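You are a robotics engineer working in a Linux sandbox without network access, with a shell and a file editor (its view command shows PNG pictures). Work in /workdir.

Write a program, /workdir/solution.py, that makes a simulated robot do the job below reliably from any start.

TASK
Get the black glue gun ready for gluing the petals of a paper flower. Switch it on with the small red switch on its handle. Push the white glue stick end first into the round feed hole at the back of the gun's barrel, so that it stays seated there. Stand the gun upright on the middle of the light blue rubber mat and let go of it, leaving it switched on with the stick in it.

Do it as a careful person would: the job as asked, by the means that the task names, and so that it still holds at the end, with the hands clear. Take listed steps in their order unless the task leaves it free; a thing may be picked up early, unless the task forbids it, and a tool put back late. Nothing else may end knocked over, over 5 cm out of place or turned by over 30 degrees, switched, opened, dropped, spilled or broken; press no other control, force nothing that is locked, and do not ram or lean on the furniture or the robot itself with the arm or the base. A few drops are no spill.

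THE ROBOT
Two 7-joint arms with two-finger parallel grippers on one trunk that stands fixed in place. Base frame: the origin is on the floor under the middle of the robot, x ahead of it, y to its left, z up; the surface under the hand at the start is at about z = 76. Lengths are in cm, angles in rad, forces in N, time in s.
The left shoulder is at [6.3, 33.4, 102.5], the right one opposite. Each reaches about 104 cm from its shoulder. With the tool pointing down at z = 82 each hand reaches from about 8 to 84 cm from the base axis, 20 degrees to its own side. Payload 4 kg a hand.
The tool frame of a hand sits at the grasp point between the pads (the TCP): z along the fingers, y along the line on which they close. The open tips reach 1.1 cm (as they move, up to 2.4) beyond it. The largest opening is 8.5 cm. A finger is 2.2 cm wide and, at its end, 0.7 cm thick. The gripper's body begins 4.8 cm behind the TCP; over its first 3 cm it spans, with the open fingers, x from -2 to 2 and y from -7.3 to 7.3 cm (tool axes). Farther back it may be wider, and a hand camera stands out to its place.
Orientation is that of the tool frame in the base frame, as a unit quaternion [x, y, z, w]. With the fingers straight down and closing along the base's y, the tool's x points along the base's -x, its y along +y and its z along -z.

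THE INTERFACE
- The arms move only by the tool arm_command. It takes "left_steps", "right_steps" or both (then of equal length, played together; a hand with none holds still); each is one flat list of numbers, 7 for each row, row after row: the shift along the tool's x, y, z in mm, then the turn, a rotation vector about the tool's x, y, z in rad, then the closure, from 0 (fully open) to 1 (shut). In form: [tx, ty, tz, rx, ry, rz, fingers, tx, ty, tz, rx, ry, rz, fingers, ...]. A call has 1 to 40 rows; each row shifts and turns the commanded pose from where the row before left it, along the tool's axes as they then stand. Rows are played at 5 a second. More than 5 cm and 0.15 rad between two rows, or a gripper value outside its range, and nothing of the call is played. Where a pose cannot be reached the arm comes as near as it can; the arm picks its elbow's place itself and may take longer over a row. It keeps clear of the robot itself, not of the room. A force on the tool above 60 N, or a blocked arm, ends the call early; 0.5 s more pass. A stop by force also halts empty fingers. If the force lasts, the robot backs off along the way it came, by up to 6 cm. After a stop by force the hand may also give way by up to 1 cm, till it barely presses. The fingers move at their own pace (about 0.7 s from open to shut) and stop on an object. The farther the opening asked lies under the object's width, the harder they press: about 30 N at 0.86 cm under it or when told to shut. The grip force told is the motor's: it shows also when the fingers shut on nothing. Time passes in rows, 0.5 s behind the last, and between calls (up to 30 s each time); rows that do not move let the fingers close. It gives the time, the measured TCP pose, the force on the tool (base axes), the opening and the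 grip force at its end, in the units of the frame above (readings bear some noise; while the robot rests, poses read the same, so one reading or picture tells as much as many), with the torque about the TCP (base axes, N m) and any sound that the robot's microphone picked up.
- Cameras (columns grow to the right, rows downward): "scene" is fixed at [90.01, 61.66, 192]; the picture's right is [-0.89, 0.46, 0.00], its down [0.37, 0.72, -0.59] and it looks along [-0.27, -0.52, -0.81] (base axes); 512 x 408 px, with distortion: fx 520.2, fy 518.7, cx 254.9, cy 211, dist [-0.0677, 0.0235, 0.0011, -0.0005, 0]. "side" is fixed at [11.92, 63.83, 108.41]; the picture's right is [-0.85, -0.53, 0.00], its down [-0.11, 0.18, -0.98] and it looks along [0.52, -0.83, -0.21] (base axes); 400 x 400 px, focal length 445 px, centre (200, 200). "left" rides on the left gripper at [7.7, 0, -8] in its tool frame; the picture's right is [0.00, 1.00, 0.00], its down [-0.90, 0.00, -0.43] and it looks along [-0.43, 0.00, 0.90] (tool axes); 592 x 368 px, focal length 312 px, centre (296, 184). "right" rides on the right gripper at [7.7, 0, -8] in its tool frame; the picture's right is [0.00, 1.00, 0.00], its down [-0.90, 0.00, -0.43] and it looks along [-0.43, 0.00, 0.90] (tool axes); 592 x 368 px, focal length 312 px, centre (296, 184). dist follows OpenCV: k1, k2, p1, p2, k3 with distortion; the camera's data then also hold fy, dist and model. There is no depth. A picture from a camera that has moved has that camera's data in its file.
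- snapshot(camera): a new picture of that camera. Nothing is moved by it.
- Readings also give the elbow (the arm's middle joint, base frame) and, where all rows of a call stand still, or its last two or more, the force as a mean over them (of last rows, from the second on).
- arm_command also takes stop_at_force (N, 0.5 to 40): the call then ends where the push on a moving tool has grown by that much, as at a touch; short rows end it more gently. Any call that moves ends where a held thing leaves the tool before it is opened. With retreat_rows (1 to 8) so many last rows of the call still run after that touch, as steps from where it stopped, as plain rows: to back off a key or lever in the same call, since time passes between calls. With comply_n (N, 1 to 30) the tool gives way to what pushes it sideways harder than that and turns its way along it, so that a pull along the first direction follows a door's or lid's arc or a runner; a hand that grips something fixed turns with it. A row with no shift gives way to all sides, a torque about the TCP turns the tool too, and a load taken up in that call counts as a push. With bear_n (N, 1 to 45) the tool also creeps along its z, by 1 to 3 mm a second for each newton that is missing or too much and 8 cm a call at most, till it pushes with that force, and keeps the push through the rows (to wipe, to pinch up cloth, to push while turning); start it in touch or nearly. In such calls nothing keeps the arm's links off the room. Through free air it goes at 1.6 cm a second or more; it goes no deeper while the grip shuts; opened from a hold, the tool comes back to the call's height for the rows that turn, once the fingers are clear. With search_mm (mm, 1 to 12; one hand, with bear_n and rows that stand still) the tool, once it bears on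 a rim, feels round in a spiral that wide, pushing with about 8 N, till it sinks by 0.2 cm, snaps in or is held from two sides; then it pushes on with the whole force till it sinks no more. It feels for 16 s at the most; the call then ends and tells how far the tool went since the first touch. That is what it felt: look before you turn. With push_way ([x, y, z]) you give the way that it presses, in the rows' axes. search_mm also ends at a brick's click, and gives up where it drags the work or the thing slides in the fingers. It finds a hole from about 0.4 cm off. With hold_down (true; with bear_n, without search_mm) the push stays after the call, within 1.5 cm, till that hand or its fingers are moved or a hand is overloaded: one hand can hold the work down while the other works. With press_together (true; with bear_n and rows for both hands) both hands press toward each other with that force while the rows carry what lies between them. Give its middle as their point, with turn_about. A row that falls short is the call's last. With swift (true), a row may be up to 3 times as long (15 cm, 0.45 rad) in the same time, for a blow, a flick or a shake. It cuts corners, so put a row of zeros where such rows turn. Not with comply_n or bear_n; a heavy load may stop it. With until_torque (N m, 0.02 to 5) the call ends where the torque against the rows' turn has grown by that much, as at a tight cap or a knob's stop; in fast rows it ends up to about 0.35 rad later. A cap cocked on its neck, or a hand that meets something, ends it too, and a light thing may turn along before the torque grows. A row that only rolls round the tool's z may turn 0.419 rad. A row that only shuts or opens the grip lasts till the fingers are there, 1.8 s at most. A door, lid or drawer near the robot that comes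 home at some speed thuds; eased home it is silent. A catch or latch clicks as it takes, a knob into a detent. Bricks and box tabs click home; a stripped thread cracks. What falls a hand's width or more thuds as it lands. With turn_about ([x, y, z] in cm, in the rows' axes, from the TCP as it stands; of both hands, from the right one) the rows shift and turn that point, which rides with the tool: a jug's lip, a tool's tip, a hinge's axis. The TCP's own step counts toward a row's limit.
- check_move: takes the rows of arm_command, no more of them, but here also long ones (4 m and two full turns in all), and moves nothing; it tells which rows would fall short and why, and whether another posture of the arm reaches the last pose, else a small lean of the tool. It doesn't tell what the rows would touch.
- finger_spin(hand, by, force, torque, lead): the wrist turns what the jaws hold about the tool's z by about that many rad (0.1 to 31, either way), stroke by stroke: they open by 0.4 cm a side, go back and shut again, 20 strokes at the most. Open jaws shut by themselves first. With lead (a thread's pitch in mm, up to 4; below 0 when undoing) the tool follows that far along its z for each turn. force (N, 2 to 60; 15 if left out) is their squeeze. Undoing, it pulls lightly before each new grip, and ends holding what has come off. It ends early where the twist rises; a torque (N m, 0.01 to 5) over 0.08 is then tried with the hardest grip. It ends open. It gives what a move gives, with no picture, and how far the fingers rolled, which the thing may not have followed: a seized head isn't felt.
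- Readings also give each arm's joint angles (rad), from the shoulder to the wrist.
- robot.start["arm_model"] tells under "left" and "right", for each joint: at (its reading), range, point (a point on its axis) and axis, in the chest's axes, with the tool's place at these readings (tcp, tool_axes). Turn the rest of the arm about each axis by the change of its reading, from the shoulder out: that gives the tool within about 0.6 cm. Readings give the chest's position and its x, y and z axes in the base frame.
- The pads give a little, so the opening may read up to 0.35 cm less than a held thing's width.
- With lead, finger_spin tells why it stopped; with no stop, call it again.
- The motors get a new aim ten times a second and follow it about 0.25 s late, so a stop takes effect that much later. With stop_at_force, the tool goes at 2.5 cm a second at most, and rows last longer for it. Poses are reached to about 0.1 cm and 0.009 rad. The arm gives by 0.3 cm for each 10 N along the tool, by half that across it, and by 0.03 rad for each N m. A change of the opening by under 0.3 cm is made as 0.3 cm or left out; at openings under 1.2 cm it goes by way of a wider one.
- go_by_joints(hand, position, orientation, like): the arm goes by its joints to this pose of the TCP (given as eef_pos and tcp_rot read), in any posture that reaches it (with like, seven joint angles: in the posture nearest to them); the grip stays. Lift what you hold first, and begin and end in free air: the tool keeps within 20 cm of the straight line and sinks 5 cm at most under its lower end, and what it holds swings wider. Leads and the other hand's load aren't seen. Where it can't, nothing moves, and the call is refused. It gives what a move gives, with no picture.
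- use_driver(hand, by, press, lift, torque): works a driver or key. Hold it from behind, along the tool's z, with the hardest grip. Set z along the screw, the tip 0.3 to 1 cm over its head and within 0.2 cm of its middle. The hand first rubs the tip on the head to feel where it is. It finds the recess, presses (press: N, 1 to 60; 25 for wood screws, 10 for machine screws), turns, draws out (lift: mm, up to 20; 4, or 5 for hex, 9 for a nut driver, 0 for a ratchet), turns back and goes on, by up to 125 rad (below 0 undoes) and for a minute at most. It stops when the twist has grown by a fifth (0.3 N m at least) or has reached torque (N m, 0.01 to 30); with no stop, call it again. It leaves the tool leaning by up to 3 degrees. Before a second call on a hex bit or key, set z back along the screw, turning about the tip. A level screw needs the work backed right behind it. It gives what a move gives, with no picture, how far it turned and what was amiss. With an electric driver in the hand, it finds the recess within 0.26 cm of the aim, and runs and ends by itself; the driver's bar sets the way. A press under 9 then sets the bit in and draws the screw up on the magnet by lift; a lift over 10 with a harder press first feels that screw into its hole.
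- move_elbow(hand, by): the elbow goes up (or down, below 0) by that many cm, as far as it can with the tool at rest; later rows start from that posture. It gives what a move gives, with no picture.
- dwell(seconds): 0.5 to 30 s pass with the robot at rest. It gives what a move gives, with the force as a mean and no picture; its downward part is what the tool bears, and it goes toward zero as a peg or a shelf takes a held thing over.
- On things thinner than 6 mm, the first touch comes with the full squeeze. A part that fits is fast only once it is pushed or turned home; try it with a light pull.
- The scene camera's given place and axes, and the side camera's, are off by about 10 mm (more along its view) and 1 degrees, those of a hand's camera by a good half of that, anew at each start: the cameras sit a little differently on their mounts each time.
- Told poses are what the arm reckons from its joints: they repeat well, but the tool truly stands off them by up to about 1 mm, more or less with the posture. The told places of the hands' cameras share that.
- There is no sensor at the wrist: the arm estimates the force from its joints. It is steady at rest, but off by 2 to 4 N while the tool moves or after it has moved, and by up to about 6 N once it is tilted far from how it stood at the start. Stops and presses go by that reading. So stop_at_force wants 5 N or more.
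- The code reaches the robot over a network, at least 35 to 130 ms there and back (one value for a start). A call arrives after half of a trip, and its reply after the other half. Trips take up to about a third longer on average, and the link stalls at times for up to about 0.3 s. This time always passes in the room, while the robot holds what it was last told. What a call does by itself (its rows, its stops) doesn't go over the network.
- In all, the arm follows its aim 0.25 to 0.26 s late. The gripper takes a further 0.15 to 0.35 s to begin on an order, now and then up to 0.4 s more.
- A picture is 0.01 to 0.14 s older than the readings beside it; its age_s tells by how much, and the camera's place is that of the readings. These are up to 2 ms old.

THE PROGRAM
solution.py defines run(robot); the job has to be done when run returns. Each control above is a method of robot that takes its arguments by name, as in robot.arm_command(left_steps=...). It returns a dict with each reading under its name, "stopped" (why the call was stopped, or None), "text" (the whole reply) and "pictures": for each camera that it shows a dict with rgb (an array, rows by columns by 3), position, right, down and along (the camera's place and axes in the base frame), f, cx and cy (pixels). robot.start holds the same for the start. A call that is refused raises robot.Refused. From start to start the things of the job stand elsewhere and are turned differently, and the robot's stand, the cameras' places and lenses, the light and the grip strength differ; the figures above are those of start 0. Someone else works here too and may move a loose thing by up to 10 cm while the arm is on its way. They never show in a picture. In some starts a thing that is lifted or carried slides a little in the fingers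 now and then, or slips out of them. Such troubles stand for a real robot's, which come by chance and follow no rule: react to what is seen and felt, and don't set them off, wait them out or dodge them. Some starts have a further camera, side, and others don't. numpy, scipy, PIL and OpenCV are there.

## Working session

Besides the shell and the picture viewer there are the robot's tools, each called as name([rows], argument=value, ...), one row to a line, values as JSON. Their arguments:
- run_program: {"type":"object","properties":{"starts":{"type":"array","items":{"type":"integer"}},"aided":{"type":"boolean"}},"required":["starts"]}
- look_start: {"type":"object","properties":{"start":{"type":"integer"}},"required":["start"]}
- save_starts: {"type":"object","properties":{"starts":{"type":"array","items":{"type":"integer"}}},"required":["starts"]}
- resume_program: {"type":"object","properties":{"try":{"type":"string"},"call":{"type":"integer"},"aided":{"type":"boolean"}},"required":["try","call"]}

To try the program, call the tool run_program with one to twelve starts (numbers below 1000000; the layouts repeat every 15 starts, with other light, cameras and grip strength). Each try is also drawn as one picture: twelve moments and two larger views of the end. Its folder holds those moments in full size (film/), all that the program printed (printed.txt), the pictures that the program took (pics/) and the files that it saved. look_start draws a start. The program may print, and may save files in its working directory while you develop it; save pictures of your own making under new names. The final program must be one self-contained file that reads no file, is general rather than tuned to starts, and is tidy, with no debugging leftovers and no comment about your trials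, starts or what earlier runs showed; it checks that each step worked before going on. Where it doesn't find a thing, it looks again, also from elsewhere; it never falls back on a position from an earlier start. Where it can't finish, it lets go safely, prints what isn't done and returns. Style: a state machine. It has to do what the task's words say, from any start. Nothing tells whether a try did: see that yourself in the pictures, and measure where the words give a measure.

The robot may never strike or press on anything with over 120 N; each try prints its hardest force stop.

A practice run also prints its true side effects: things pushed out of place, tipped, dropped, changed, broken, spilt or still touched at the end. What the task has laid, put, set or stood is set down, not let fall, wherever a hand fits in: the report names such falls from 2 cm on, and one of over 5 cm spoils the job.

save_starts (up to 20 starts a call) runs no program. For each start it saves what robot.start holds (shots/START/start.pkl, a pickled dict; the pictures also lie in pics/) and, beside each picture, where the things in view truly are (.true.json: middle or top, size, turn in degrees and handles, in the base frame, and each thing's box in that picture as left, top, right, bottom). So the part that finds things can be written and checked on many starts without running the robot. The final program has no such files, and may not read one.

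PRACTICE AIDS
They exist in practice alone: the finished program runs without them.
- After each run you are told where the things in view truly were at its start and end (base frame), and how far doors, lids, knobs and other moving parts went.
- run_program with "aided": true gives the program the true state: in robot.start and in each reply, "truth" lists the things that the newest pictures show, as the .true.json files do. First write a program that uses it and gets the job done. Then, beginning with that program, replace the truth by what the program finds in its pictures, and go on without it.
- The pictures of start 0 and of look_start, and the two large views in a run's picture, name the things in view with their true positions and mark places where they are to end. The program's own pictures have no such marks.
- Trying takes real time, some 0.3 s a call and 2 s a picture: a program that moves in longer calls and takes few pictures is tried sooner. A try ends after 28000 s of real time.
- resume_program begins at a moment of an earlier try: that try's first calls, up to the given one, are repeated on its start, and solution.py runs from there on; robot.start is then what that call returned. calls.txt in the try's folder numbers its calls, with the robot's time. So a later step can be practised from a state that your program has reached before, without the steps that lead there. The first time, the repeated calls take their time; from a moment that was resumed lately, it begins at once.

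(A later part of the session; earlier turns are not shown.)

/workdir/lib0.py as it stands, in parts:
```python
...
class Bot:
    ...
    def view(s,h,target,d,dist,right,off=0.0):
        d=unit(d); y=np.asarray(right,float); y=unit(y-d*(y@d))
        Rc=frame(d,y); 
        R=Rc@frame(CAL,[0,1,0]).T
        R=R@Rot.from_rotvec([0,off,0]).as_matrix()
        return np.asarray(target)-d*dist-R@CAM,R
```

```bash
cd /workdir; cat > vis1.py <<'E'
import cv2
import numpy as np
from scipy.optimize import least_squares
from scipy.spatial.transform import Rotation

UP = np.array([0.0, 0.0, 1.0])
TABLE = 76.0

def unit(v):
    v = np.asarray(v, float)
    return v / np.linalg.norm(v, axis=-1, keepdims=True)
def rotmat(v): return cv2.Rodrigues(np.asarray(v, float))[0]
def rotvec(R): return cv2.Rodrigues(np.ascontiguousarray(R))[0].ravel()

CLOTH = np.array([58.0, 66.0, 72.0])

class View:
    """A hand camera's picture with its place in the room."""
    def __init__(self, picture, mount=np.zeros(6), gain=np.ones(3)):
        self.raw = picture["rgb"].astype(np.float32)
        self.f = picture["f"]
        self.centre = np.array([picture["cx"], picture["cy"]]) - 0.5
        axes = np.column_stack([picture["right"], picture["down"], picture["along"]])
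        self.told = np.array(picture["position"], float), Rotation.from_matrix(axes).as_matrix()
        self.mounted(mount)
        self.balance(gain)
    def balance(self, gain):
        self.rgb = self.raw * np.float32(gain)
    def mounted(self, mount):
        p, R = self.told
        self.p, self.R = p + R @ mount[:3], R @ rotmat(mount[3:6])
        return self
    def project(self, points):
        q = (np.asarray(points, float) - self.p) @ self.R
        return self.f * q[..., :2] / np.maximum(q[..., 2:], 1e-3) + self.centre
    def ray(self, pixels):
        xy = (np.asarray(pixels, float) - self.centre) / self.f
        return unit(np.concatenate([xy, np.ones_like(xy[..., :1])], -1) @ self.R.T)
    def on_plane(self, pixels, point, normal=UP):
        d = self.ray(pixels)
        return self.p + d * (((point - self.p) @ normal) / (d @ normal))[..., None]
    def shows(self, points):
        """Which points lie in the picture and clear of the fingers."""
        x, y = np.moveaxis(self.project(points), -1, 0)
        return (x > 2) & (x < 589) & (y > 2) & (y < 365) & ((y < 222) | (np.abs(x - 296) < 85))
    def sample(self, image, points):
        uv = self.project(points).astype(np.float32)
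        return cv2.remap(image, uv[..., 0], uv[..., 1], cv2.INTER_LINEAR, borderMode=cv2.BORDER_REPLICATE)

def table_grid(centre, half, cell, z):
    steps = np.arange(-half, half, cell)
    x, y = np.meshgrid(centre[0] + steps, centre[1] + steps)
    return np.stack([x, y, np.full_like(x, z)], -1)

def cloth_pattern(view, grid, cell):
    flat = view.sample(np.log(view.raw.mean(2) + 8), grid)
    fine = cv2.GaussianBlur(flat, (0, 0), 0.12 / cell) - cv2.GaussianBlur(flat, (0, 0), 0.8 / cell)
    steep = unit(view.p - grid)[..., 2] > 0.45
    return np.tanh(fine / 0.08), (view.shows(grid) & steep).astype(np.uint8)

def pattern_shifts(first, second, reach, size=16):
    """Rows of (row, column, shift in x, shift in y) where the two flattened pictures match."""
    (a, seen_a), (b, seen_b) = first, second
    shared = cv2.erode(seen_a & seen_b, np.ones((2 * size + 9,) * 2, np.uint8))
    edge, found = size + reach, []
    for i in range(edge, len(a) - edge, size):
        for j in range(edge, len(a) - edge, size):
            if not shared[i, j]:
                continue
            fit = cv2.matchTemplate(b[i - edge:i + edge + 1, j - edge:j + edge + 1],
                                    a[i - size:i + size + 1, j - size:j + size + 1], cv2.TM_CCOEFF_NORMED)
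            _, best, _, (x, y) = cv2.minMaxLoc(fit)
            if best < 0.75 or min(x, y) == 0 or max(x, y) == 2 * reach:
                continue
            w = fit[y - 1:y + 2, x - 1:x + 2]
            skew = (w[2, 2] + w[0, 0] - w[0, 2] - w[2, 0]) / 4
            bend = -np.array([[w[1, 0] - 2 * w[1, 1] + w[1, 2], skew], [skew, w[0, 1] - 2 * w[1, 1] + w[2, 1]]])
            low, high = np.linalg.eigvalsh(bend)
            if low > max(0.2 * high, 0):
                peak = np.linalg.solve(bend, [(w[1, 2] - w[1, 0]) / 2, (w[2, 1] - w[0, 1]) / 2])
                found.append([i, j, x - reach + peak[0], y - reach + peak[1]])
    return np.array(found)

def calibrate(views, centre, cell=0.125):
    x = np.r_[np.zeros(6), TABLE]
    for reach in (20, 5, 3):
        grid = table_grid(centre, 25, cell, x[6])
        patterns = [cloth_pattern(v.mounted(x), grid, cell) for v in views]
        pairs = []
        for i in range(len(views)):
            for j in range(i):
                m = pattern_shifts(patterns[i], patterns[j], reach)
                if len(m) > 2:
                    at = grid[m[:, 0].astype(int), m[:, 1].astype(int)]
                    moved = at + cell * np.c_[m[:, 2:], np.zeros(len(m))]
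                    pairs.append((views[i], views[j], views[i].project(at), views[j].project(moved)))
        def misfit(x):
            for v in views:
                v.mounted(x)
            pixels = [(b.project(a.on_plane(pa, x[6] * UP)) - pb).ravel() for a, b, pa, pb in pairs]
            return np.concatenate(pixels + [x[:3], x[3:6] * 50, [(x[6] - TABLE) * PRIOR]])
        for scale in (5, 1.5, 0.5):
            x = least_squares(misfit, x, loss="cauchy", f_scale=scale, x_scale=[1, 1, 1, .02, .02, .02, 1]).x
    r = misfit(x)
    return x, len(r) // 2, np.median(np.abs(r))
PRIOR=0.5
def cloth_gain(views, centre):
    grid = table_grid(centre, 14, 0.5, TABLE)
    colours = np.concatenate([v.sample(v.raw, grid)[v.shows(grid)] for v in views])
    return CLOTH / np.median(colours, axis=0)
E
cat > t2.py <<'E'
import pickle,glob,time,sys
from vis1 import *
cal={}
for f in sorted(glob.glob('runs/01[12]*/shots.pkl')):
    S=pickle.load(open(f,'rb')); st=int(f.split('start')[1].split('/')[0]); o=''
    for h,y in (('left',18),('right',-18)):
        V=[View(s[1]) for s in S if s[0]==h and s[4]=='survey']; t=time.time()
        x,n,m=calibrate(V,[60,y]); g=cloth_gain(V,[60,y]); cal[st,h]=x,g
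        o+=' %s z%.2f n%d m%.2f g%s %.0fs|'%(x[:3].round(2),x[6],n,m,g.round(2),time.time()-t)
    print(st,o)
pickle.dump(cal,open('cal.pkl','wb'))
E
python3 t2.py
```

```text
6  [-0.22  0.12  0.56] z75.94 n2042 m0.33 g[1.32 1.23 1.33] 4s| [-0.12 -0.38  0.44] z76.02 n2031 m0.19 g[1.25 1.26 1.42] 4s|
9  [-0.56 -0.27 -0.81] z75.90 n2306 m0.31 g[1.14 1.21 1.34] 4s| [ 0.7  -0.12  0.42] z75.95 n2177 m0.49 g[1.03 1.08 1.23] 4s|
1  [-0.23 -0.29  0.13] z75.97 n2008 m0.31 g[0.91 0.93 1.02] 3s| [-0.19  0.35  0.5 ] z76.01 n2317 m0.15 g[0.75 0.79 0.83] 4s|
10  [-0.28  0.07 -0.23] z75.99 n2486 m0.22 g[0.84 0.85 0.97] 3s| [-0.08 -0.41  0.47] z75.97 n2317 m0.15 g[0.88 0.93 1.1 ] 3s|
12  [-0.35 -0.02  1.29] z75.98 n1909 m0.32 g[0.9  0.89 0.94] 3s| [-0.33  0.41  0.44] z75.95 n2204 m0.18 g[0.81 0.8  0.83] 3s|
13  [-0.4   0.13  0.82] z75.99 n2102 m0.23 g[0.87 0.94 1.13] 3s| [ 0.03  0.36 -0.46] z76.04 n2191 m0.19 g[1.07 1.1  1.32] 3s|
14  [-0.25  0.31 -0.11] z75.88 n2198 m0.19 g[1.14 1.14 1.18] 3s| [-0.27 -0.38 -0.25] z76.01 n1978 m0.17 g[1.12 1.08 1.11] 3s|
2  [-0.15 -0.26  1.48] z75.91 n2143 m0.40 g[1.14 1.11 1.11] 3s| [ 0.39 -0.59  0.7 ] z76.00 n2119 m0.17 g[1.42 1.37 1.35] 3s|
20  [ 0.14 -0.3  -0.29] z75.95 n2817 m0.26 g[1.01 1.12 1.24] 4s| [ 0.01 -0.21  0.38] z75.96 n2044 m0.14 g[1.01 1.24 1.47] 3s|
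21  [ 0.34 -0.2   0.38] z75.95 n2282 m0.19 g[1.43 1.5  1.64] 3s| [-0.7  -0.33 -0.45] z76.00 n2044 m0.22 g[1.   1.01 1.06] 4s|
3  [-0.1  -0.18 -1.08] z76.02 n2244 m0.29 g[1.01 1.01 1.03] 3s| [0.74 0.47 0.8 ] z76.05 n2227 m0.17 g[0.85 0.85 0.88] 3s|
5  [ 0.18 -0.28  0.97] z76.04 n1888 m0.42 g[1.32 1.3  1.33] 3s| [ 0.45 -0.2  -1.13] z76.00 n1993 m0.17 g[1.39 1.32 1.34] 3s|
7  [0.02 0.18 0.58] z75.96 n2084 m0.17 g[1.09 0.99 0.96] 3s| [0.14 0.11 0.07] z75.99 n2174 m0.22 g[1.07 0.99 0.95] 3s|
8  [-0.04  0.18 -0.43] z75.96 n2744 m0.26 g[1.   1.04 1.14] 3s| [ 0.05 -0.08  0.18] z76.04 n1795 m0.16 g[0.96 0.98 1.1 ] 3s|
```

```bash
cd /workdir; cat > t1.py <<'E'
import pickle
from vis1 import *
S=pickle.load(open('runs/003_start4/shots.pkl','rb')); cal=pickle.load(open('cal4.pkl','rb'))
R=rotmat([0,0,np.radians(8.4)]); o=np.array([64.2,-12.9,76]); k=40
u,w=np.meshgrid(np.arange(-12,12,1/k),np.arange(13,-1,-1/k)); ims=[]
for i,l in ((11,-0.3),(22,0.3)):
    v=View(S[i][1],cal[S[i][0]]); P=o+np.stack([u,u*0+l,w],-1)@R.T
    im=(255*(v.sample(v.raw,P)/255)**0.6).astype(np.uint8).copy()
    for a in range(-12,12):
        for b in range(0,13): cv2.circle(im,((a+12)*k,(13-b)*k),2 if a%5 or b%5 else 4,(0,255,0),-1)
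    ims.append(im)
cv2.imwrite('v/m.png',np.vstack(ims)[...,::-1])
E
python3 t1.py
```

```text
(no output)
```

View /workdir/v/m.png

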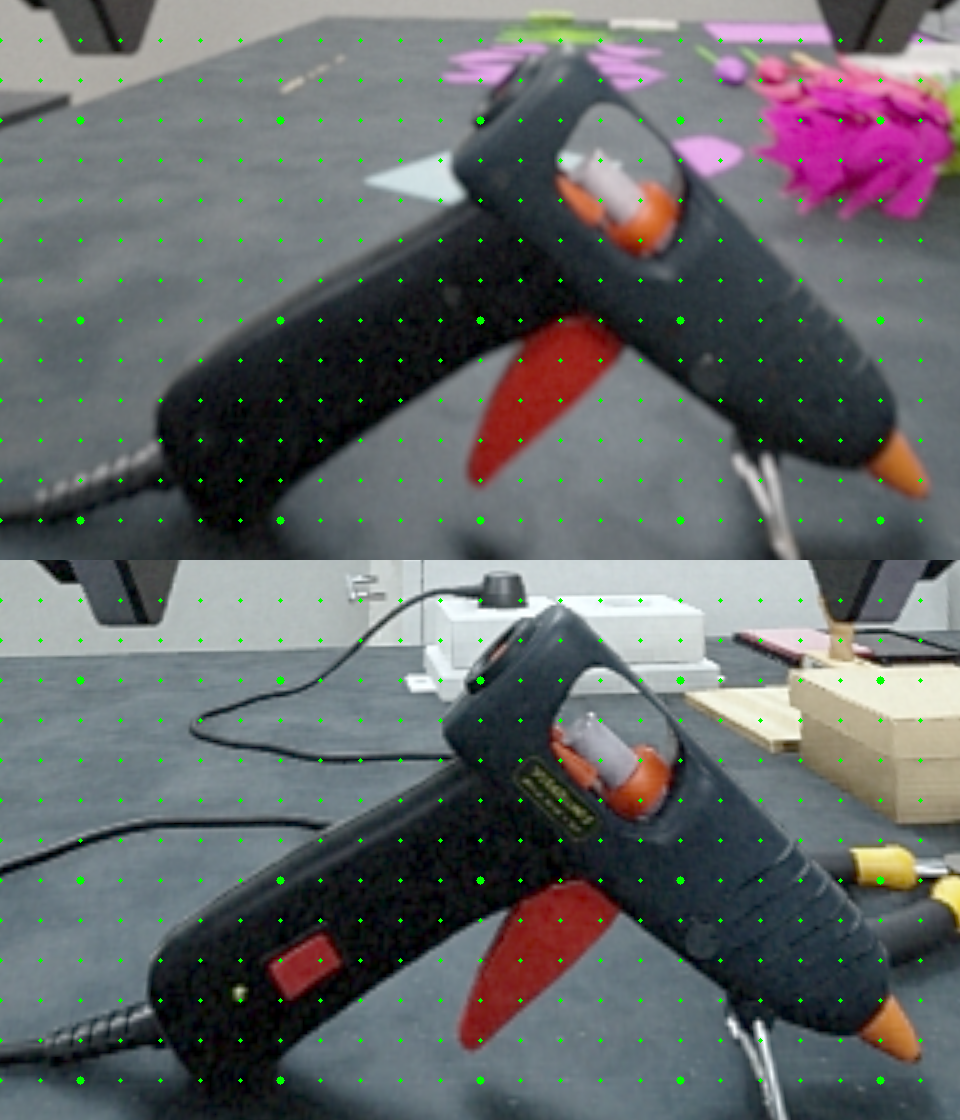

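```bash
cd /workdir; python3 - <<'E'
s=open('vis1.py').read()
s=s.replace("x = np.r_[np.zeros(6), TABLE]","x = np.zeros(6)").replace("table_grid(centre, 25, cell, x[6])","table_grid(centre, 25, cell, TABLE)").replace("x[6] * UP","TABLE * UP")
s=s.replace(", [(x[6] - TABLE) * PRIOR]])","])").replace(".02, .02, .02, 1]",".02, .02, .02]").replace("PRIOR=0.5\n","")
open('vis1.py','w').write(s)
E
sed -i 's/z%.2f //; s/x\[6\],//' t2.py; python3 t2.py >/dev/null
cat > vis2.py <<'E'
from vis1 import *
def spin(axis, angle): return rotmat(np.asarray(axis, float) * angle)

ACROSS = np.array([0.0, 1.0, 0.0])
BORE = np.array([np.cos(np.radians(43.5)), 0.0, -np.sin(np.radians(43.5))])
MOUTH = np.array([0.45, 0.0, 10.7])
HANDLE = np.array([np.cos(np.radians(30)), 0.0, np.sin(np.radians(30))])
ROCKER = np.array([-4.05, 1.65, 3.7])

def circle(centre, axis, radius, count=12):
    t = np.linspace(0, 2 * np.pi, count, endpoint=False)[:, None]
    return centre + radius * (np.cos(t) * ACROSS + np.sin(t) * np.cross(axis, ACROSS))

def slab(corners, sides, count=5):
    """Points on the two faces of a four-cornered plate; corners are (forward, up)."""
    a, b, c, d = np.array(corners, float)
    flat = np.linspace(np.linspace(a, b, count), np.linspace(d, c, count), count).reshape(-1, 2)
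    return np.concatenate([np.insert(flat, 1, side, axis=1) for side in sides])

PARTS = {
    "ring": circle(MOUTH, BORE, 0.7),
    "nozzle": np.concatenate([circle(MOUTH + k * BORE, BORE, r, 8) for k, r in ((13.2, .55), (13.7, .48), (14.2, .36), (14.7, .2))]),
    "rocker": slab([(-4.5, 2.9), (-3.15, 3.7), (-3.6, 4.5), (-4.95, 3.7)], (1.55, 1.8), 3),
    "trigger": slab([(-0.4, 1.2), (0.05, 0.85), (3.5, 4.35), (1.4, 5.3)], (-0.4, 0.4), 7),
    "window": slab([(1.9, 8.5), (2.7, 8.3), (4.9, 7.9), (4.0, 6.6)], (-0.5, 0.5), 3),
}
SPREAD = {"ring": 0.04, "nozzle": 0.06, "rocker": 0.07, "trigger": 0.15, "window": 0.4}
BODY = np.concatenate([
    np.linspace([-6.5, 0, 2.4, 1.5], [1.6, 0, 6.6, 1.5], 10),
    np.linspace([0.9, 0, 8.9, 1.5], [7.3, 0, 3.4, 1.5], 9),
    np.linspace([2.0, 0, 10.2, 1.5], [7.8, 0, 4.0, 1.5], 9),
    np.linspace([8.3, 0, 3.2, 1.45], [9.2, 0, 2.4, 1.15], 3)])

def in_sight(name, points, eye):
    """Which points of a part an eye sees; both are in the gun's frame and broadcast together."""
    way = unit(eye - points)
    if name == "ring":
        return way @ BORE < -0.2
    if name == "window":
        return np.abs(way[..., 1]) > 0.35
    offset = BODY[:, :3] - points[..., None, :]
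    along = np.maximum((offset * way[..., None, :]).sum(-1), 0)
    return ((offset ** 2).sum(-1) - along ** 2 > BODY[:, 3] ** 2).all(-1)

class Gun:
    def __init__(self, p, R):
        self.p, self.R = np.array(p, float), R
    @classmethod
    def standing(cls, x, y, heading, z=TABLE):
        return cls([x, y, z], spin(UP, heading))
    @property
    def heading(self): return np.arctan2(self.R[1, 0], self.R[0, 0])
    def at(self, point): return self.p + np.asarray(point, float) @ self.R.T
    def local(self, point): return (point - self.p) @ self.R
    def shifted(self, x):
        middle = 5 * UP
        R = self.R @ rotmat(x[3:])
        return Gun(self.at(middle + x[:3]) - R @ middle, R)

def warm_mask(view):
    r, g, b = np.moveaxis(cv2.GaussianBlur(view.rgb, (0, 0), 0.6), -1, 0)
    return (g < 0.72 * r) & (b < g + 0.1 * r) & (r - g > 18)

def hull_centre(pixels):
    hull = cv2.convexHull(np.float32(pixels))
    m = cv2.moments(hull)
    if m["m00"] < 1:
        return np.mean(pixels, axis=0), m["m00"]
    return np.array([m["m10"], m["m01"]]) / m["m00"], m["m00"]

def gun_scores(views, places, turns):
    """How well each guessed pose explains the red and orange spots in the views."""
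    score = np.zeros(len(places))
    for view in views:
        warm = warm_mask(view)
        gap = cv2.distanceTransform(np.uint8(~warm), cv2.DIST_L2, 3)
        vivid = np.float32(warm | (view.rgb.max(2) > 150))
        eye = np.einsum("ni,nij->nj", view.p - places, turns)
        for name, points in PARTS.items():
            centre = points.mean(0)
            spot = places + turns @ centre
            miss = view.sample(gap, spot[:, None])[:, 0] * np.linalg.norm(spot - view.p, axis=1) / view.f
            score += (in_sight(name, centre, eye) & view.shows(spot)) * (np.exp(-(miss / 0.8) ** 2) - 0.4)
        body = places[:, None] + BODY[[0, 2, 4, 6, 16, 18], :3] @ turns.transpose(0, 2, 1)
        score -= 0.5 * (view.sample(vivid, body) * view.shows(body)).sum(1)
    return score

def gun_guesses(views):
    turns = np.array([spin(UP, a) for a in np.radians(np.arange(0, 360, 6))])
    places = []
    for view in views:
        _, _, stats, centres = cv2.connectedComponentsWithStats(np.uint8(warm_mask(view)))
        centres = centres[(stats[:, 4] > 3) & (stats[:, 4] < 900)]
        for anchor in (MOUTH, PARTS["nozzle"].mean(0), PARTS["trigger"].mean(0)):
            for spot in view.on_plane(centres, (TABLE + anchor[2]) * UP):
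                if np.linalg.norm(spot - view.p) < 80 and (spot - view.p) @ view.R[:, 2] > 0:
                    places.append(spot - turns @ anchor)
    if not places:
        return []
    turns, places = np.tile(turns, (len(places), 1, 1)), np.concatenate(places)
    score = np.concatenate([gun_scores(views, places[i:i + 20000], turns[i:i + 20000]) for i in range(0, len(places), 20000)])
    best = []
    for i in np.argsort(-score)[:200]:
        if all(np.abs(g.at(BODY[:, :3]) - Gun(places[i], turns[i]).at(BODY[:, :3])).max() > 3 for g in best):
            best.append(Gun(places[i], turns[i]))
    return best[:4]

def sightings(view, gun, gate):
    """For each part that should show: (name, its point on the gun, the pixel where it is seen or None, share in sight)."""
    eye, expected = gun.local(view.p), {}
    for name, points in PARTS.items():
        seen = in_sight(name, points, eye)
        if seen.sum() > 2 and view.shows(gun.at(points[seen])).all():
            expected[name] = points[seen]
    if not expected:
        return []
    warm = np.argwhere(warm_mask(view))[:, ::-1]
    scale = view.f / np.linalg.norm(eye - 5 * UP)
    warm = warm[np.linalg.norm(warm - view.project(gun.at(5 * UP)), axis=1) < 16 * scale]
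    gaps = np.array([np.linalg.norm(warm[:, None] - view.project(gun.at(p)), axis=-1).min(1) for p in expected.values()])
    found = []
    for k, (name, points) in enumerate(expected.items()):
        mine = warm[(gaps.argmin(0) == k) & (gaps[k] < (gate + 0.3) * scale)]
        centre, area = hull_centre(view.project(gun.at(points)))
        point = gun.local(view.on_plane(centre, gun.at(points.mean(0)), view.R[:, 2]))
        found.append((name, point, hull_centre(mine)[0] if len(mine) > max(2, 0.15 * area) else None, len(points) / len(PARTS[name])))
    return found

def fit_gun(views, guess, stiffness, gates=(1.2, 0.7, 0.4, 0.3)):
    x = np.zeros(6)
    for gate in gates:
        every = [(v, *s) for v in views for s in sightings(v, guess.shifted(x), gate)]
        seen = [s for s in every if s[3] is not None]
        def misfit(x):
            gun, rows = guess.shifted(x), [x * stiffness]
            for view, name, point, pixel, share in seen:
                spread = SPREAD[name] / share * view.f / np.linalg.norm(gun.at(point) - view.p)
                rows.append((view.project(gun.at(point)) - pixel) / np.hypot(spread, 0.5))
            return np.concatenate(rows)
        x = least_squares(misfit, x, loss="soft_l1", x_scale=[1, 1, 1, .1, .1, .1]).x
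    errors = np.linalg.norm(misfit(x)[6:].reshape(-1, 2), axis=1)
    good = int((errors < 3).sum())
    return guess.shifted(x), good, sum(s[4] > 0.5 for s in every), seen, errors
STANDING = np.array([0.1, 0.1, 8, 150, 60, 0.5])
E
cat > data.py <<'E'
import pickle,glob
from vis2 import *
cal=pickle.load(open('/workdir/cal.pkl','rb'))
def runs(pat='runs/01[12]*'):
    for f in sorted(glob.glob(pat+'/shots.pkl')):
        st=int(f.split('start')[1].split('/')[0]); S=pickle.load(open(f,'rb')); out=[]; T={}
        for s in S:
            for t in s[2] or []: T[t['name']]=t
            if s[0]=='scene': out.append((s[4]+'-scene',None,dict(T),s[3])); continue
            v=View(s[1],*cal[st,s[0]]); v.hand=s[0]; out.append((s[4],v,dict(T),s[3]))
        yield st,out
def true_gun(T):
    g=T['glue gun']; return Gun.standing(*g['centre'][:2],np.radians(g['yaw']+90))
def err(g,t):
    return '%s %s'%(t.local(g.at(5*UP)).round(2)-5*UP,np.degrees(rotvec(t.R.T@g.R)).round(1))
E
cat > t1.py <<'E'
from data import *
import time
np.set_printoptions(suppress=True,precision=2)
for st,S in runs():
    V=[s[1] for s in S if s[0]=='survey' and s[1].hand=='right']; T=true_gun([s for s in S if s[0]=='survey-scene'][0][2])
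    t=time.time(); G=gun_guesses(V); t1=time.time()-t; F=[fit_gun(V,g,STANDING) for g in G]
    print(st,err(F[0][0],T),[(f[1],f[2]) for f in F],'%.1f %.1f'%(t1,time.time()-t))
    V=[s[1] for s in S if s[0]=='off']; T=true_gun([s for s in S if s[0]=='off'][-1][2])
    f=fit_gun(V,T,STANDING); print('     ',err(f[0],T),f[1:3],' '.join('%s%.1f'%(s[1][:2],e) for s,e in zip(f[3],f[4])))
E
python3 t1.py
```

```text
6 [-0.37 -0.12  0.03] [-0.  -1.  -0.2] [(7, 5), (4, 5), (3, 3), (3, 3)] 0.6 1.1
      [-0.05  0.13  0.13] [ 0.   0.1 -0.7] (14, 13) no0.9 ro0.4 tr0.4 wi1.2 ri0.5 no0.3 ro2.2 tr0.6 wi1.2 ri2.8 no1.4 ro0.1 tr0.7 wi0.2
9 [ 0.31 -0.13  0.14] [-0.1  1.   1.1] [(8, 8), (6, 7), (8, 8), (4, 5)] 0.5 1.2
      [-0.21  0.06  0.06] [ 0.1  0.3 -0.6] (15, 14) ri1.5 no0.2 ro0.5 tr0.3 wi1.1 ri2.5 no0.8 ro2.3 tr0.8 wi1.5 ri0.9 no1.1 ro0.6 tr0.9 wi0.3
1 [-0.39 -0.28  0.11] [ 0.   0.1 -0.8] [(3, 3), (2, 2), (3, 6), (2, 3)] 0.3 0.5
      [0.08 0.09 0.01] [ 0.1  0.8 -0.5] (15, 13) ri0.6 no0.5 ro0.1 tr0.4 wi1.2 ri0.9 no0.1 ro0.8 tr0.8 wi1.3 ri0.1 no0.8 ro0.4 tr0.6 wi0.6
10 [ 0.32 -0.05  0.05] [-0.  -0.2 -1.1] [(8, 7), (3, 4), (4, 5), (1, 5)] 0.3 0.8
      [ 0.13 -0.02  0.09] [ 0.1  0.7 -0.5] (14, 13) no1.1 ro0.3 tr0.4 wi1.3 ri0.7 no0.1 ro1.0 tr0.8 wi1.2 ri0.6 no1.0 ro0.3 tr0.5 wi0.5
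12 [-0.15 -0.1   0.05] [0.  0.1 0.3] [(5, 6), (2, 6), (1, 3), (1, 4)] 0.3 0.5
      [-0.04  0.07  0.08] [ 0.1  0.7 -1.3] (14, 13) ri0.4 no0.4 ro0.3 tr0.4 wi1.4 ri0.3 ro1.6 tr0.3 wi1.4 ri1.1 no0.7 ro0.3 tr0.7 wi0.6
13 [-0.24 -0.08  0.04] [-0.  -1.1 -0. ] [(8, 6), (6, 11), (6, 6), (7, 10)] 0.5 0.9
      [0.14 0.07 0.06] [ 0.1  0.9 -0.6] (15, 13) ri1.2 no0.3 ro0.1 tr0.5 wi1.2 ri0.6 no0.2 ro0.7 tr0.8 wi1.4 ri0.5 no1.1 ro0.8 tr0.8 wi0.5
14 [-0.11 -1.87  0.1 ] [ 0.1 -0.4 10.8] [(7, 7), (8, 7), (8, 10), (7, 7)] 0.7 1.2
      [-0.05  0.09  0.09] [ 0.1  0.5 -0.9] (15, 13) ri0.9 no0.5 ro0.3 tr0.4 wi1.2 ri0.2 no0.1 ro1.2 tr0.7 wi1.3 ri0.9 no0.7 ro0.7 tr0.8 wi0.3
2 [-0.41  0.13  0.01] [0.  0.2 0.7] [(4, 4), (2, 3), (3, 3), (3, 3)] 0.6 0.8
      [ 0.04  0.31 -0.14] [ 0.   0.7 -0.5] (14, 13) no2.1 ro1.2 tr0.7 wi1.1 ri1.1 no0.2 ro1.0 tr0.8 wi1.0 ri2.0 no1.3 ro1.3 tr1.0 wi0.3
20 [0.16 0.23 0.03] [  0.1   0.7 -45.7] [(12, 13), (9, 8), (10, 15), (9, 14)] 1.6 2.6
      [-0.11  0.04  0.02] [ 0.1  0.5 -1. ] (14, 12) no0.4 ro0.2 tr0.4 wi1.2 ri0.4 no0.4 ro0.9 tr1.0 wi1.2 ri0.7 no0.8 ro0.3 tr0.6 wi0.5
21 [-0.2   0.27 -0.02] [-0.1 -1.3 -0. ] [(7, 5), (1, 5), (6, 4), (3, 3)] 1.4 1.9
      [-0.09 -0.07  0.1 ] [-0.1  0.7 -1.3] (15, 13) ri0.5 no1.5 ro0.2 tr0.3 wi1.2 ri0.2 no0.2 ro0.4 tr1.0 wi1.2 ri0.7 no1.6 ro0.3 tr0.6 wi0.4
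3 [ 8.43 -4.69  0.  ] [   0.     0.  -159.7] [(1, 4), (1, 4), (1, 8), (2, 3)] 0.5 0.9
      [0.14 0.19 0.08] [ 0.1  0.8 -0.1] (14, 12) no0.4 ro0.3 tr0.4 wi1.2 ri1.1 no0.4 ro0.4 tr1.2 wi1.2 ri0.0 no0.3 ro0.9 tr0.9 wi0.6
5 [0.22 0.44 0.07] [  0.1   0.6 -45.7] [(14, 15), (10, 9), (12, 16), (14, 14)] 0.9 2.0
      [ 0.05 -0.05  0.04] [ 0.   0.5 -0.5] (14, 13) no0.2 ro0.2 tr0.5 wi1.2 ri0.3 no0.3 ro1.4 tr1.0 wi1.2 ri1.0 no0.8 ro0.5 tr0.5 wi0.4
7 [-0.1   0.27  0.  ] [-0.  -0.3  0.7] [(4, 4), (2, 3), (0, 1), (0, 1)] 1.0 1.3
      [-0.02  0.23  0.05] [-0.   0.7 -1. ] (15, 12) ri1.5 no0.3 ro0.6 tr0.3 wi1.2 ri0.3 no0.2 ro0.9 tr1.0 wi1.3 ri0.4 no0.9 ro0.1 tr0.8 wi0.5
8 [-0.08  0.02 -0.02] [ 0.  -1.2  0.4] [(11, 11), (9, 14), (5, 7), (10, 15)] 0.8 1.7
      [-0.07  0.07  0.05] [ 0.1  0.6 -0.4] (14, 13) no0.9 ro0.2 tr0.4 wi1.1 ri0.6 no0.1 ro0.7 tr0.9 wi1.1 ri0.5 no0.4 ro0.4 tr0.5 wi0.3
```

```bash
cd /workdir; cat >> data.py <<'E'
def draw(v,g,half=13,size=300,extra=None):
    uv=v.project(g.at(5*UP)); h=half*v.f/np.linalg.norm(g.at(5*UP)-v.p); k=size/(2*h)
    M=np.array([[k,0,size/2-k*uv[0]],[0,k,size/2-k*uv[1]]])
    im=cv2.warpAffine(v.rgb,M,(size,size),flags=cv2.INTER_CUBIC); im=(255*(np.clip(im,0,255)/255)**0.7).astype(np.uint8)
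    cs,_=cv2.findContours(cv2.warpAffine(np.uint8(warm_mask(v))*255,M,(size,size))//128,cv2.RETR_LIST,cv2.CHAIN_APPROX_NONE); cv2.drawContours(im,cs,-1,(255,255,0),1)
    for n,P in PARTS.items():
        for p in v.project(g.at(P[in_sight(n,P,g.local(v.p))])): cv2.circle(im,tuple((M@[*p,1]).round().astype(int)),1,(0,255,255),-1)
    return im
def sheet(ims,cols,f='v/m.png'):
    ims=list(ims)
    while len(ims)%cols: ims.append(ims[0]*0)
    cv2.imwrite(f,np.vstack([np.hstack(ims[i:i+cols]) for i in range(0,len(ims),cols)])[...,::-1])
E
cat > t1.py <<'E'
from data import *
np.set_printoptions(suppress=True,precision=2); ims=[]
for st,S in runs():
    if st not in (5,14,3): continue
    V=[s[1] for s in S if s[0]=='survey' and s[1].hand=='right']; T=true_gun([s for s in S if s[0]=='survey-scene'][0][2])
    G=gun_guesses(V); F=[fit_gun(V,g,STANDING) for g in G]
    print(st,[(err(f[0],T),f[1],f[2]) for f in F], gun_scores(V,np.array([f[0].p for f in F]+[T.p]),np.array([f[0].R for f in F]+[T.R])))
    ims+=[draw(v,T,size=280) for v in V]
sheet(ims,6)
E
python3 t1.py
```

```text
14 [('[-0.11 -1.87  0.1 ] [ 0.1 -0.4 10.8]', 7, 7), ('[-0.31  0.14  0.03] [ 0.  -0.9 -0.2]', 8, 7), ('[ 0.44  4.02 -0.07] [ -0.4  -1.7 -21.7]', 8, 10), ('[-0.11 -1.87  0.1 ] [ 0.1 -0.4 10.8]', 7, 7)] [4.2  3.83 2.96 4.2  3.74]
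3 [('[ 8.43 -4.69  0.  ] [   0.     0.  -159.7]', 1, 4), ('[ 7.5  -2.78  0.  ] [   0.    0. -148.]', 1, 4), ('[ 3.17  1.11 -0.05] [  -0.4   -0.2 -115.8]', 1, 8), ('[ 15.61 -14.23  -0.07] [ -1.2   0.1 170. ]', 2, 3)] [2.18 2.17 1.18 1.3  0.43]
5 [('[0.22 0.44 0.07] [  0.1   0.6 -45.7]', 14, 15), ('[0.04 0.03 0.12] [-0.1  0.  -0.9]', 10, 9), ('[ 0.75  0.73 -0.16] [  1.9   2.2 -86.5]', 12, 16), ('[0.25 0.36 0.07] [ -0.2  -0.1 -46.5]', 14, 14)] [5.78 5.87 5.35 5.25 5.86]
```

View /workdir/v/m.png

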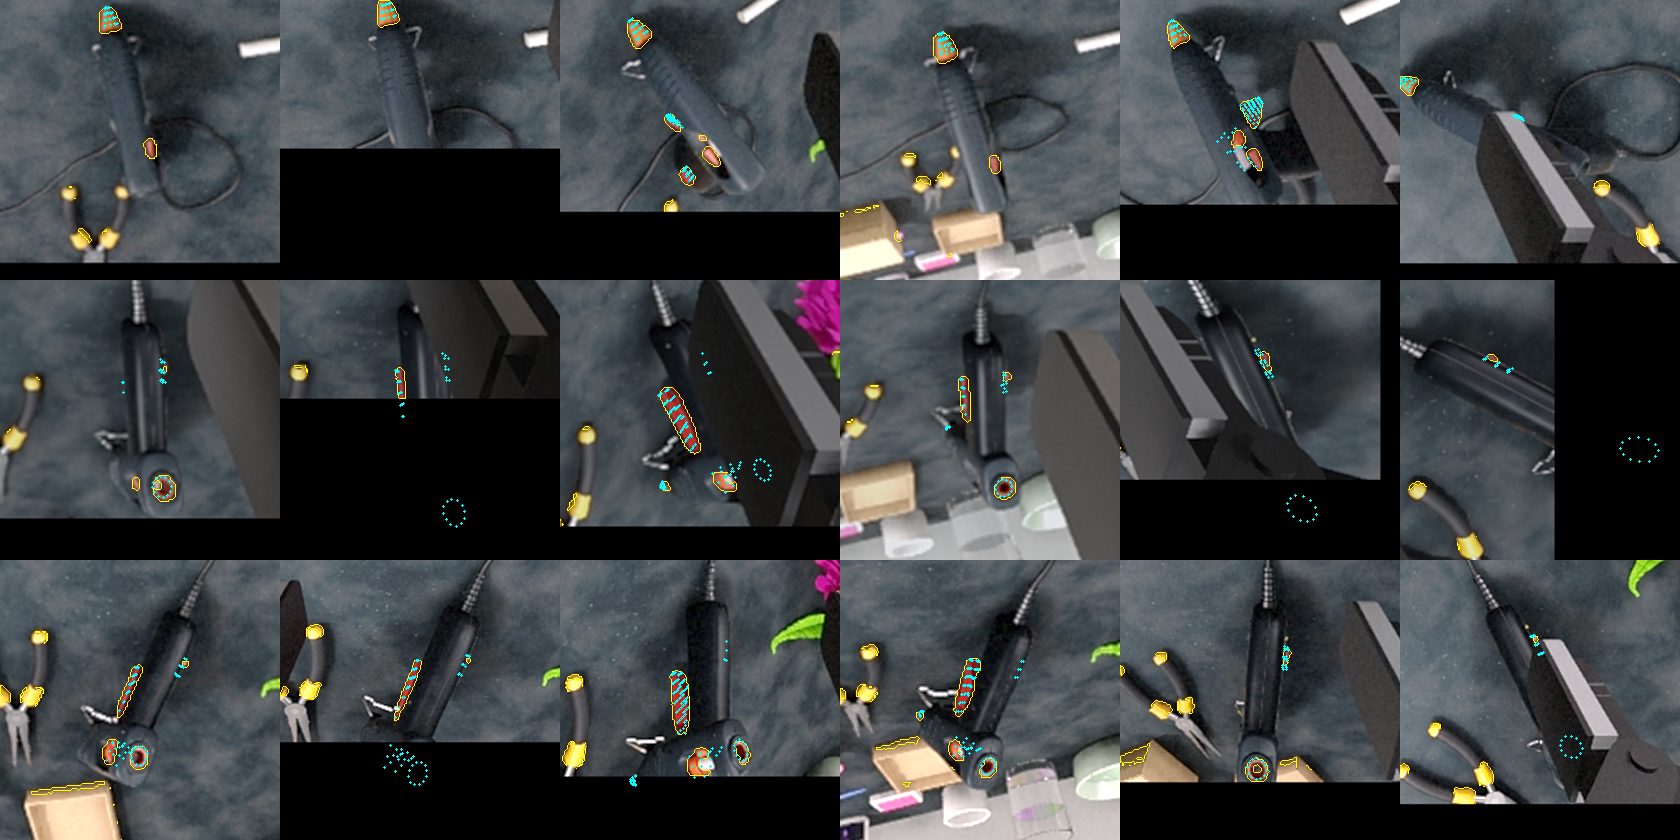

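```bash
cd /workdir; cat > t1.py <<'E'
from data import *
np.set_printoptions(suppress=True,precision=2,linewidth=200)
def col(V,P):
    c=[v.sample(v.rgb,np.array(P,float).reshape(1,1,3))[0,0] for v in V if v.shows(np.array(P,float))]
    if not c: return '   -   '
    c=np.median(c,0); return '%3d %.2f %.2f'%(c[0],c[1]/c[0],c[2]/c[0])
print('stick | mat | nozzle | trigger | rocker | ring | yellow')
for st,S in runs():
    V=[s[1] for s in S if s[0]=='survey']; T=[s for s in S if s[0]=='survey-scene'][0][2]
    O=[s[1] for s in S if s[0]=='off']; g=fit_gun(O,true_gun([s for s in S if s[0]=='off'][-1][2]),STANDING)[0]
    v=O[1]; uv=v.project(g.at(MOUTH)).round().astype(int); c=v.rgb[uv[1]-10:uv[1]+10,uv[0]-10:uv[0]+10].reshape(-1,3); c=c[np.argsort(c[:,0]-c[:,2])[-40:]].mean(0)
    ys=[]
    for v in V[6:]:
        m=(v.rgb[...,0]>150)&(v.rgb[...,2]<0.5*v.rgb[...,0])&(v.rgb[...,1]>0.6*v.rgb[...,0])&(v.rgb[...,1]<v.rgb[...,0]); px=np.argwhere(m)[:,::-1]
        if 'pliers handle' in T and len(px):
            k=np.linalg.norm(v.on_plane(px,76.7*UP)-T['pliers handle']['centre'],axis=1)<6; ys.append(v.rgb[m][k])
    y=np.concatenate(ys); y=np.percentile(y[:,1]/y[:,0],[5,50]) if len(y) else 0
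    print(st,col(V,T['hot glue stick']['centre']),'|',col(V,np.add(T['silicone drip mat']['centre'],[2,2,0])),'|',col(O[2:],g.at([10.5,0.3,1.1])),'|',col(O[2:],g.at([0.8,0.4,2.5])),'|',col(O[2:],g.at(ROCKER)),'| %d %.2f %.2f'%(c[0],c[1]/c[0],c[2]/c[0]),'|',y)
E
python3 t1.py
```

```text
stick | mat | nozzle | trigger | rocker | ring | yellow
6 262 0.96 0.99 | 178 1.24 1.36 |  74 0.16 0.03 |  42 0.08 0.07 |  75 0.04 0.03 | 187 0.52 0.40 | [0.68 0.79]
9 245 1.04 1.11 | 168 1.25 1.41 | 102 0.28 0.06 |  48 0.06 0.12 | 102 0.08 0.08 | 149 0.49 0.36 | [0.74 0.85]
1 189 1.01 1.03 | 164 1.12 1.25 | 106 0.35 0.08 |  52 0.08 0.08 |  83 0.06 0.07 | 138 0.59 0.45 | [0.78 0.87]
10 197 1.01 1.12 | 152 1.21 1.38 |  95 0.33 0.05 |  48 0.06 0.05 |  87 0.05 0.04 | 145 0.53 0.39 | [0.75 0.84]
12 199 1.00 1.02 | 163 1.13 1.25 |  74 0.26 0.02 |  35 0.07 0.05 |  73 0.07 0.08 | 132 0.57 0.45 | [0.74 0.84]
13 220 1.08 1.22 | 168 1.26 1.45 |  98 0.27 0.04 |  43 0.05 0.03 |  75 0.01 0.00 | 148 0.52 0.42 | [0.72 0.84]
14 243 0.96 0.96 | 167 1.23 1.31 |  93 0.27 0.04 |  40 0.06 0.09 |  69 0.02 0.05 | 146 0.52 0.42 | [0.71 0.81]
2 288 0.94 0.91 | 177 1.23 1.29 | 133 0.27 0.03 |  66 0.06 0.03 | 111 0.04 0.03 | 148 0.51 0.43 | [0.67 0.77]
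20 258 1.10 1.19 | 173 1.27 1.40 |  68 0.18 0.00 |  47 0.04 0.03 |  78 0.05 0.04 | 118 0.52 0.44 | [0.72 0.87]
21 238 1.00 1.01 | 182 1.25 1.37 |  66 0.21 0.02 |  41 0.07 0.11 |  72 0.05 0.05 | 184 0.60 0.49 | [0.73 0.84]
3 216 1.01 1.04 | 159 1.25 1.33 |  99 0.32 0.05 |  40 0.06 0.03 |  80 0.05 0.07 | 145 0.53 0.40 | [0.72 0.86]
5 288 0.96 0.96 | 196 1.20 1.26 |  96 0.23 0.05 |  55 0.03 0.04 | 100 0.02 0.04 | 189 0.47 0.34 | [0.66 0.76]
7 242 0.94 0.90 | 175 1.17 1.21 | 120 0.31 0.07 |  47 0.04 0.07 |  83 0.02 0.06 | 147 0.54 0.45 | [0.71 0.8 ]
8 241 0.99 1.05 | 161 1.23 1.36 | 141 0.41 0.10 |  73 0.05 0.04 | 118 0.08 0.07 | 144 0.53 0.42 | [0.71 0.83]
```

```bash
cd /workdir; python3 - <<'E'
s=open('vis2.py').read()
s=s.replace("return (g < 0.72 * r) & (b < g + 0.1 * r) & (r - g > 18)","return (r - g > np.maximum(16, 0.22 * r)) & (g - b < 0.45 * (r - b)) & (b - g < 0.2 * (r - g))")
open('vis2.py','w').write(s)
E
cat > t1.py <<'E'
from data import *
ims=[]
for st,S in runs():
    if st not in (2,14,20): continue
    for s in [s for s in S if s[0]=='side'][:3]+[s for s in S if s[0]=='aligned']:
        ims.append(np.clip(s[1].rgb[:,76:516],0,255).astype(np.uint8))
sheet(ims,4)
E
python3 t1.py
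```

```text
(no output)
```

View /workdir/v/m.png

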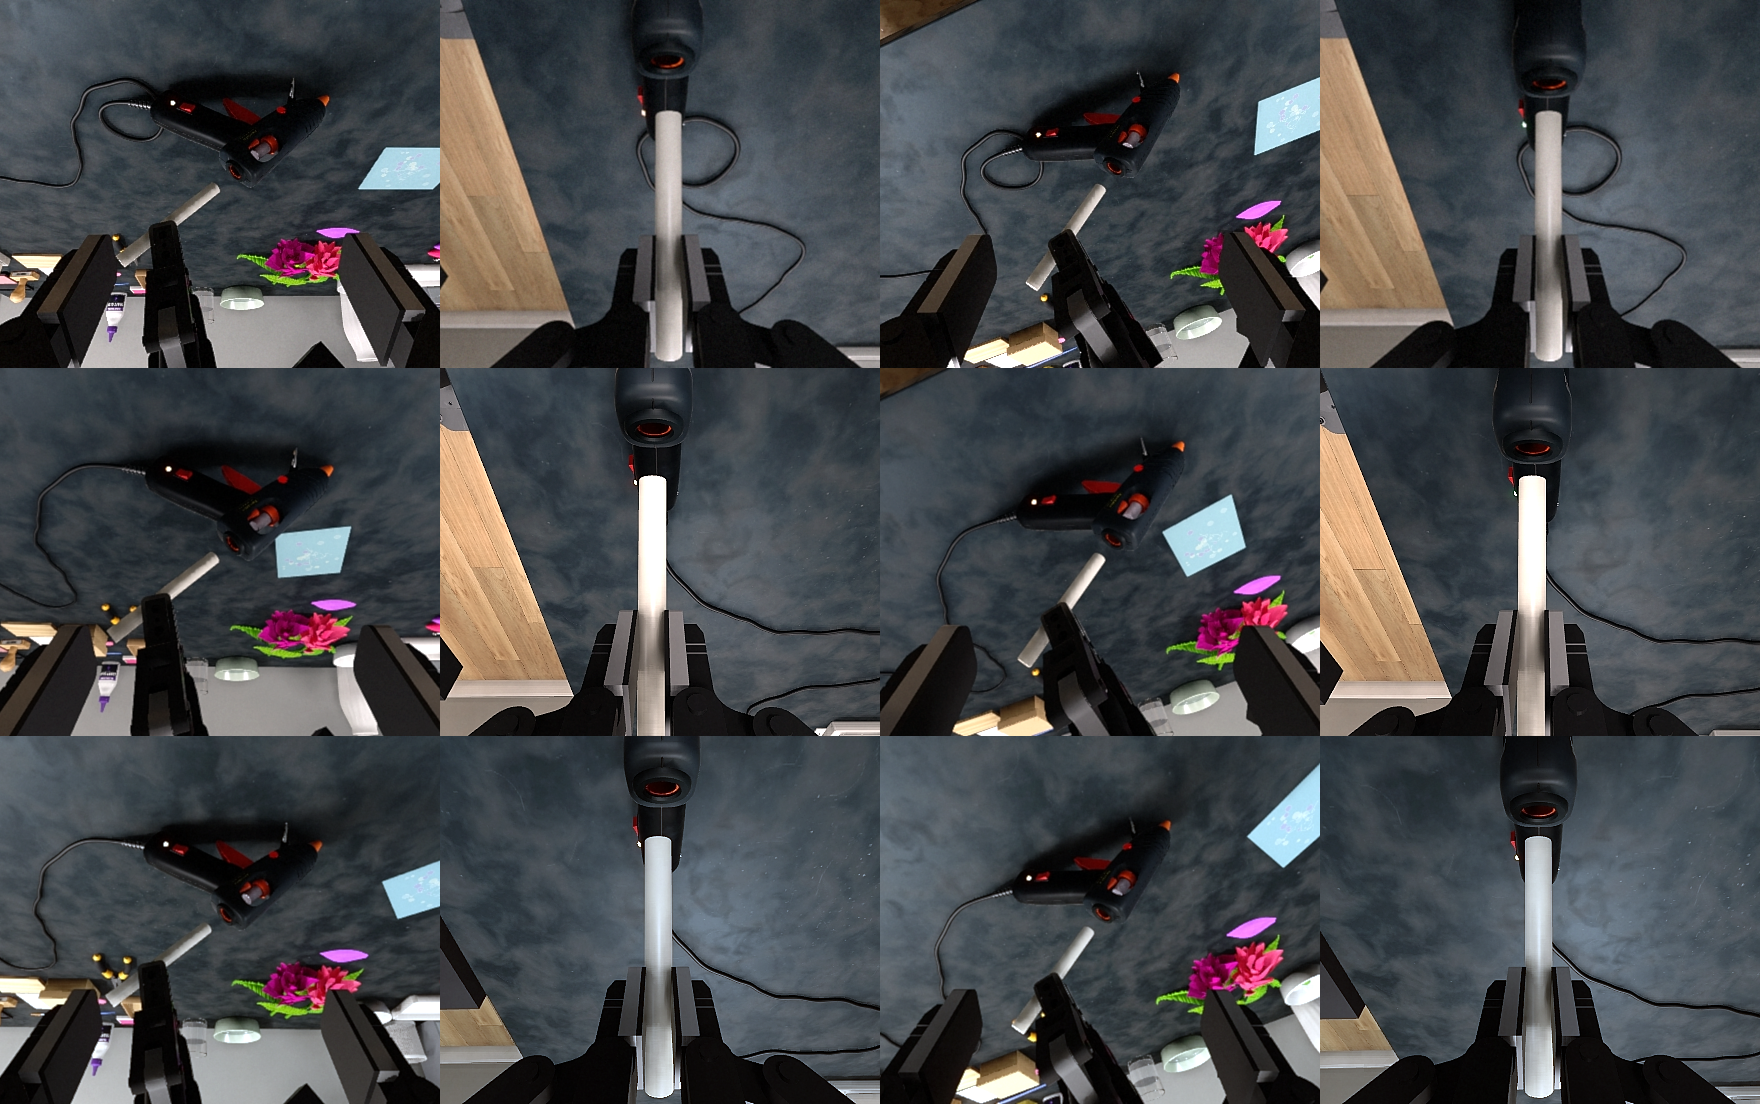

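```bash
cd /workdir; tail -8 runs/012_start2/calls.txt; cat > ex9.py <<'E'
def run(robot):
    out=[]
    last=robot.start; h='right'
    def pose(r): return np.array(r[h+'_eef_pos']),Rot.from_quat(r[h+'_tcp_rot']).as_matrix()
    ax=np.array([0.866,0,0.5]); n=np.array([0.5,0,-0.866]); ey=np.array([0,1.,0])
    p0,R0=pose(last)
    def rel(v,k=1,**kw): return robot.arm_command(right_steps=[*map(float,10*np.array(v)/k),0,0,0,1]*k,**kw)
    def where(r): d=R0.T@(pose(r)[0]-p0); return np.round([d@ax,d@ey,d@n],2)
    def goto(r,v):
        for i in range(2): r=rel(v-R0.T@(pose(r)[0]-p0),2)
        return r
    r=last
    for dl,dn in ((0,0),(0,.1),(0,-.1),(0,.2),(0,-.2),(.1,0),(-.1,0),(.2,0),(-.2,0),(0.25,0.25),(0,-0.4)):
        r=goto(r,dl*ey+dn*n)
        r=rel(2.2*ax,15,stop_at_force=5); w=where(r); s='off %s %s -> %s F %s %s'%(dl,dn,w,r[h+'_ft_force'],'STOP' if r['stopped'] else '')
        if w[0]<1.7:
            t=r['clock']; r=robot.arm_command(right_steps=[0,0,0,0,0,0,1]*3,bear_n=9,search_mm=4,push_way=[float(x) for x in ax])
            s+='\n    search %.1fs %s F %s %s %s'%(r['clock']-t,where(r),r[h+'_ft_force'],r['stopped'],[l for l in r['text'].split('\n') if not l.startswith(('clock','left_','right_','chest'))])
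        r=rel(-where(r)[0]*ax,6)
        T={t['name']:t for t in robot.snapshot(camera='right')['truth']}
        d=R0.T@(np.array(T['hot glue stick']['centre'])-pose(r)[0])
        s+='\n    inhand %s tilt %s seat %s'%(np.round([d@ax,d@ey,d@n],2),T['hot glue stick']['tilt'],T["glue gun's feed hole"]['top']); out.append(s)
    open('log.txt','w').write('\n'.join(out))
E
cat lib1.py ex9.py > solution.py
```

```text
95 121.8 s snapshot
96 123.1 s arm_command
97 124.7 s arm_command
98 124.7 s snapshot
99 125.5 s arm_command
100 125.5 s snapshot
101 127.8 s arm_command
102 127.9 s snapshot
```

resume_program(try="runs/012_start2", call=99, aided=true)

```text
start 2: the program ran to its end; ended at 241 s after 57 calls; force stops 0; side effects: glue gun is still touched; glue stick is still touched; picture: runs/013_start2/film.png
truly, at the start (base frame, cm): glue gun switch middle [73.3, -9.3, 79.7], turned to -12.0 degrees (shut -12.0, open 12.0); hot glue stick middle [75.0, 2.0, 76.5], turned 0.0 degrees; glue gun's feed hole top [80.1, -9.8, 84.8], turned -80.0 degrees; glue gun middle [77.5, -10.2, 82.1], turned -80.0 degrees; silicone drip mat middle [71.5, 15.1, 76.1], turned 100.0 degrees
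truly, at the end (base frame, cm): glue gun switch middle [52.7, -1.6, 79.6], turned to 12.0 degrees (shut -12.0, open 12.0); hot glue stick middle [54.4, -2.2, 90.9], turned 14.0 degrees; glue gun's feed hole top [54.4, 5.0, 84.6], turned -1.0 degrees; glue gun middle [54.4, 2.4, 81.9], turned -1.0 degrees; silicone drip mat middle [71.5, 15.1, 76.1], turned 100.0 degrees; glue gun trigger middle [54.4, 4.1, 79.3], turned to -0.0 degrees (shut 0.0, open 18.0); wire stand middle [54.5, 8.3, 76.5], turned to 41.1 degrees (shut 0.0, open 95.0); crepe petal middle [88.7, 23.6, 76.1], its own corners [[87.4, 26.1, 76.2], [86.8, 22.1, 76.2], [90.3, 21.7, 76.2], [90.5, 25.8, 76.2]], 100% lying open; glue gun cord middle [74.0, -34.0, 76.8]; bamboo skewer middle [55.0, 50.0, 76.1], turned -90.0 degrees; crepe petal middle [71.7, 48.2, 76.1], its own corners [[69.1, 47.0, 76.2], [73.1, 46.1, 76.2], [73.7, 49.7, 76.2], [69.6, 50.2, 76.1]], 100% lying open; magenta paper flower middle [105.6, 12.6, 79.3], turned -90.0 degrees
truly, parts that move: glue gun switch turns from -12 (shut) to 12 (open) degrees: -12 at the start, -12 to 12 on the way, 12 at the end; glue gun trigger turns from 0 (shut) to 18 (open) degrees: -0 at the start, -0 to -0 on the way, -0 at the end; wire stand turns from 0 (shut) to 95 (open) degrees: 0.8 at the start, 0.2 to 41.1 on the way, 41.1 at the end; pliers handle turns from 0 (shut) to 24 (open) degrees: 12 at the start, 12 to 12 on the way, 12 at the end
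```

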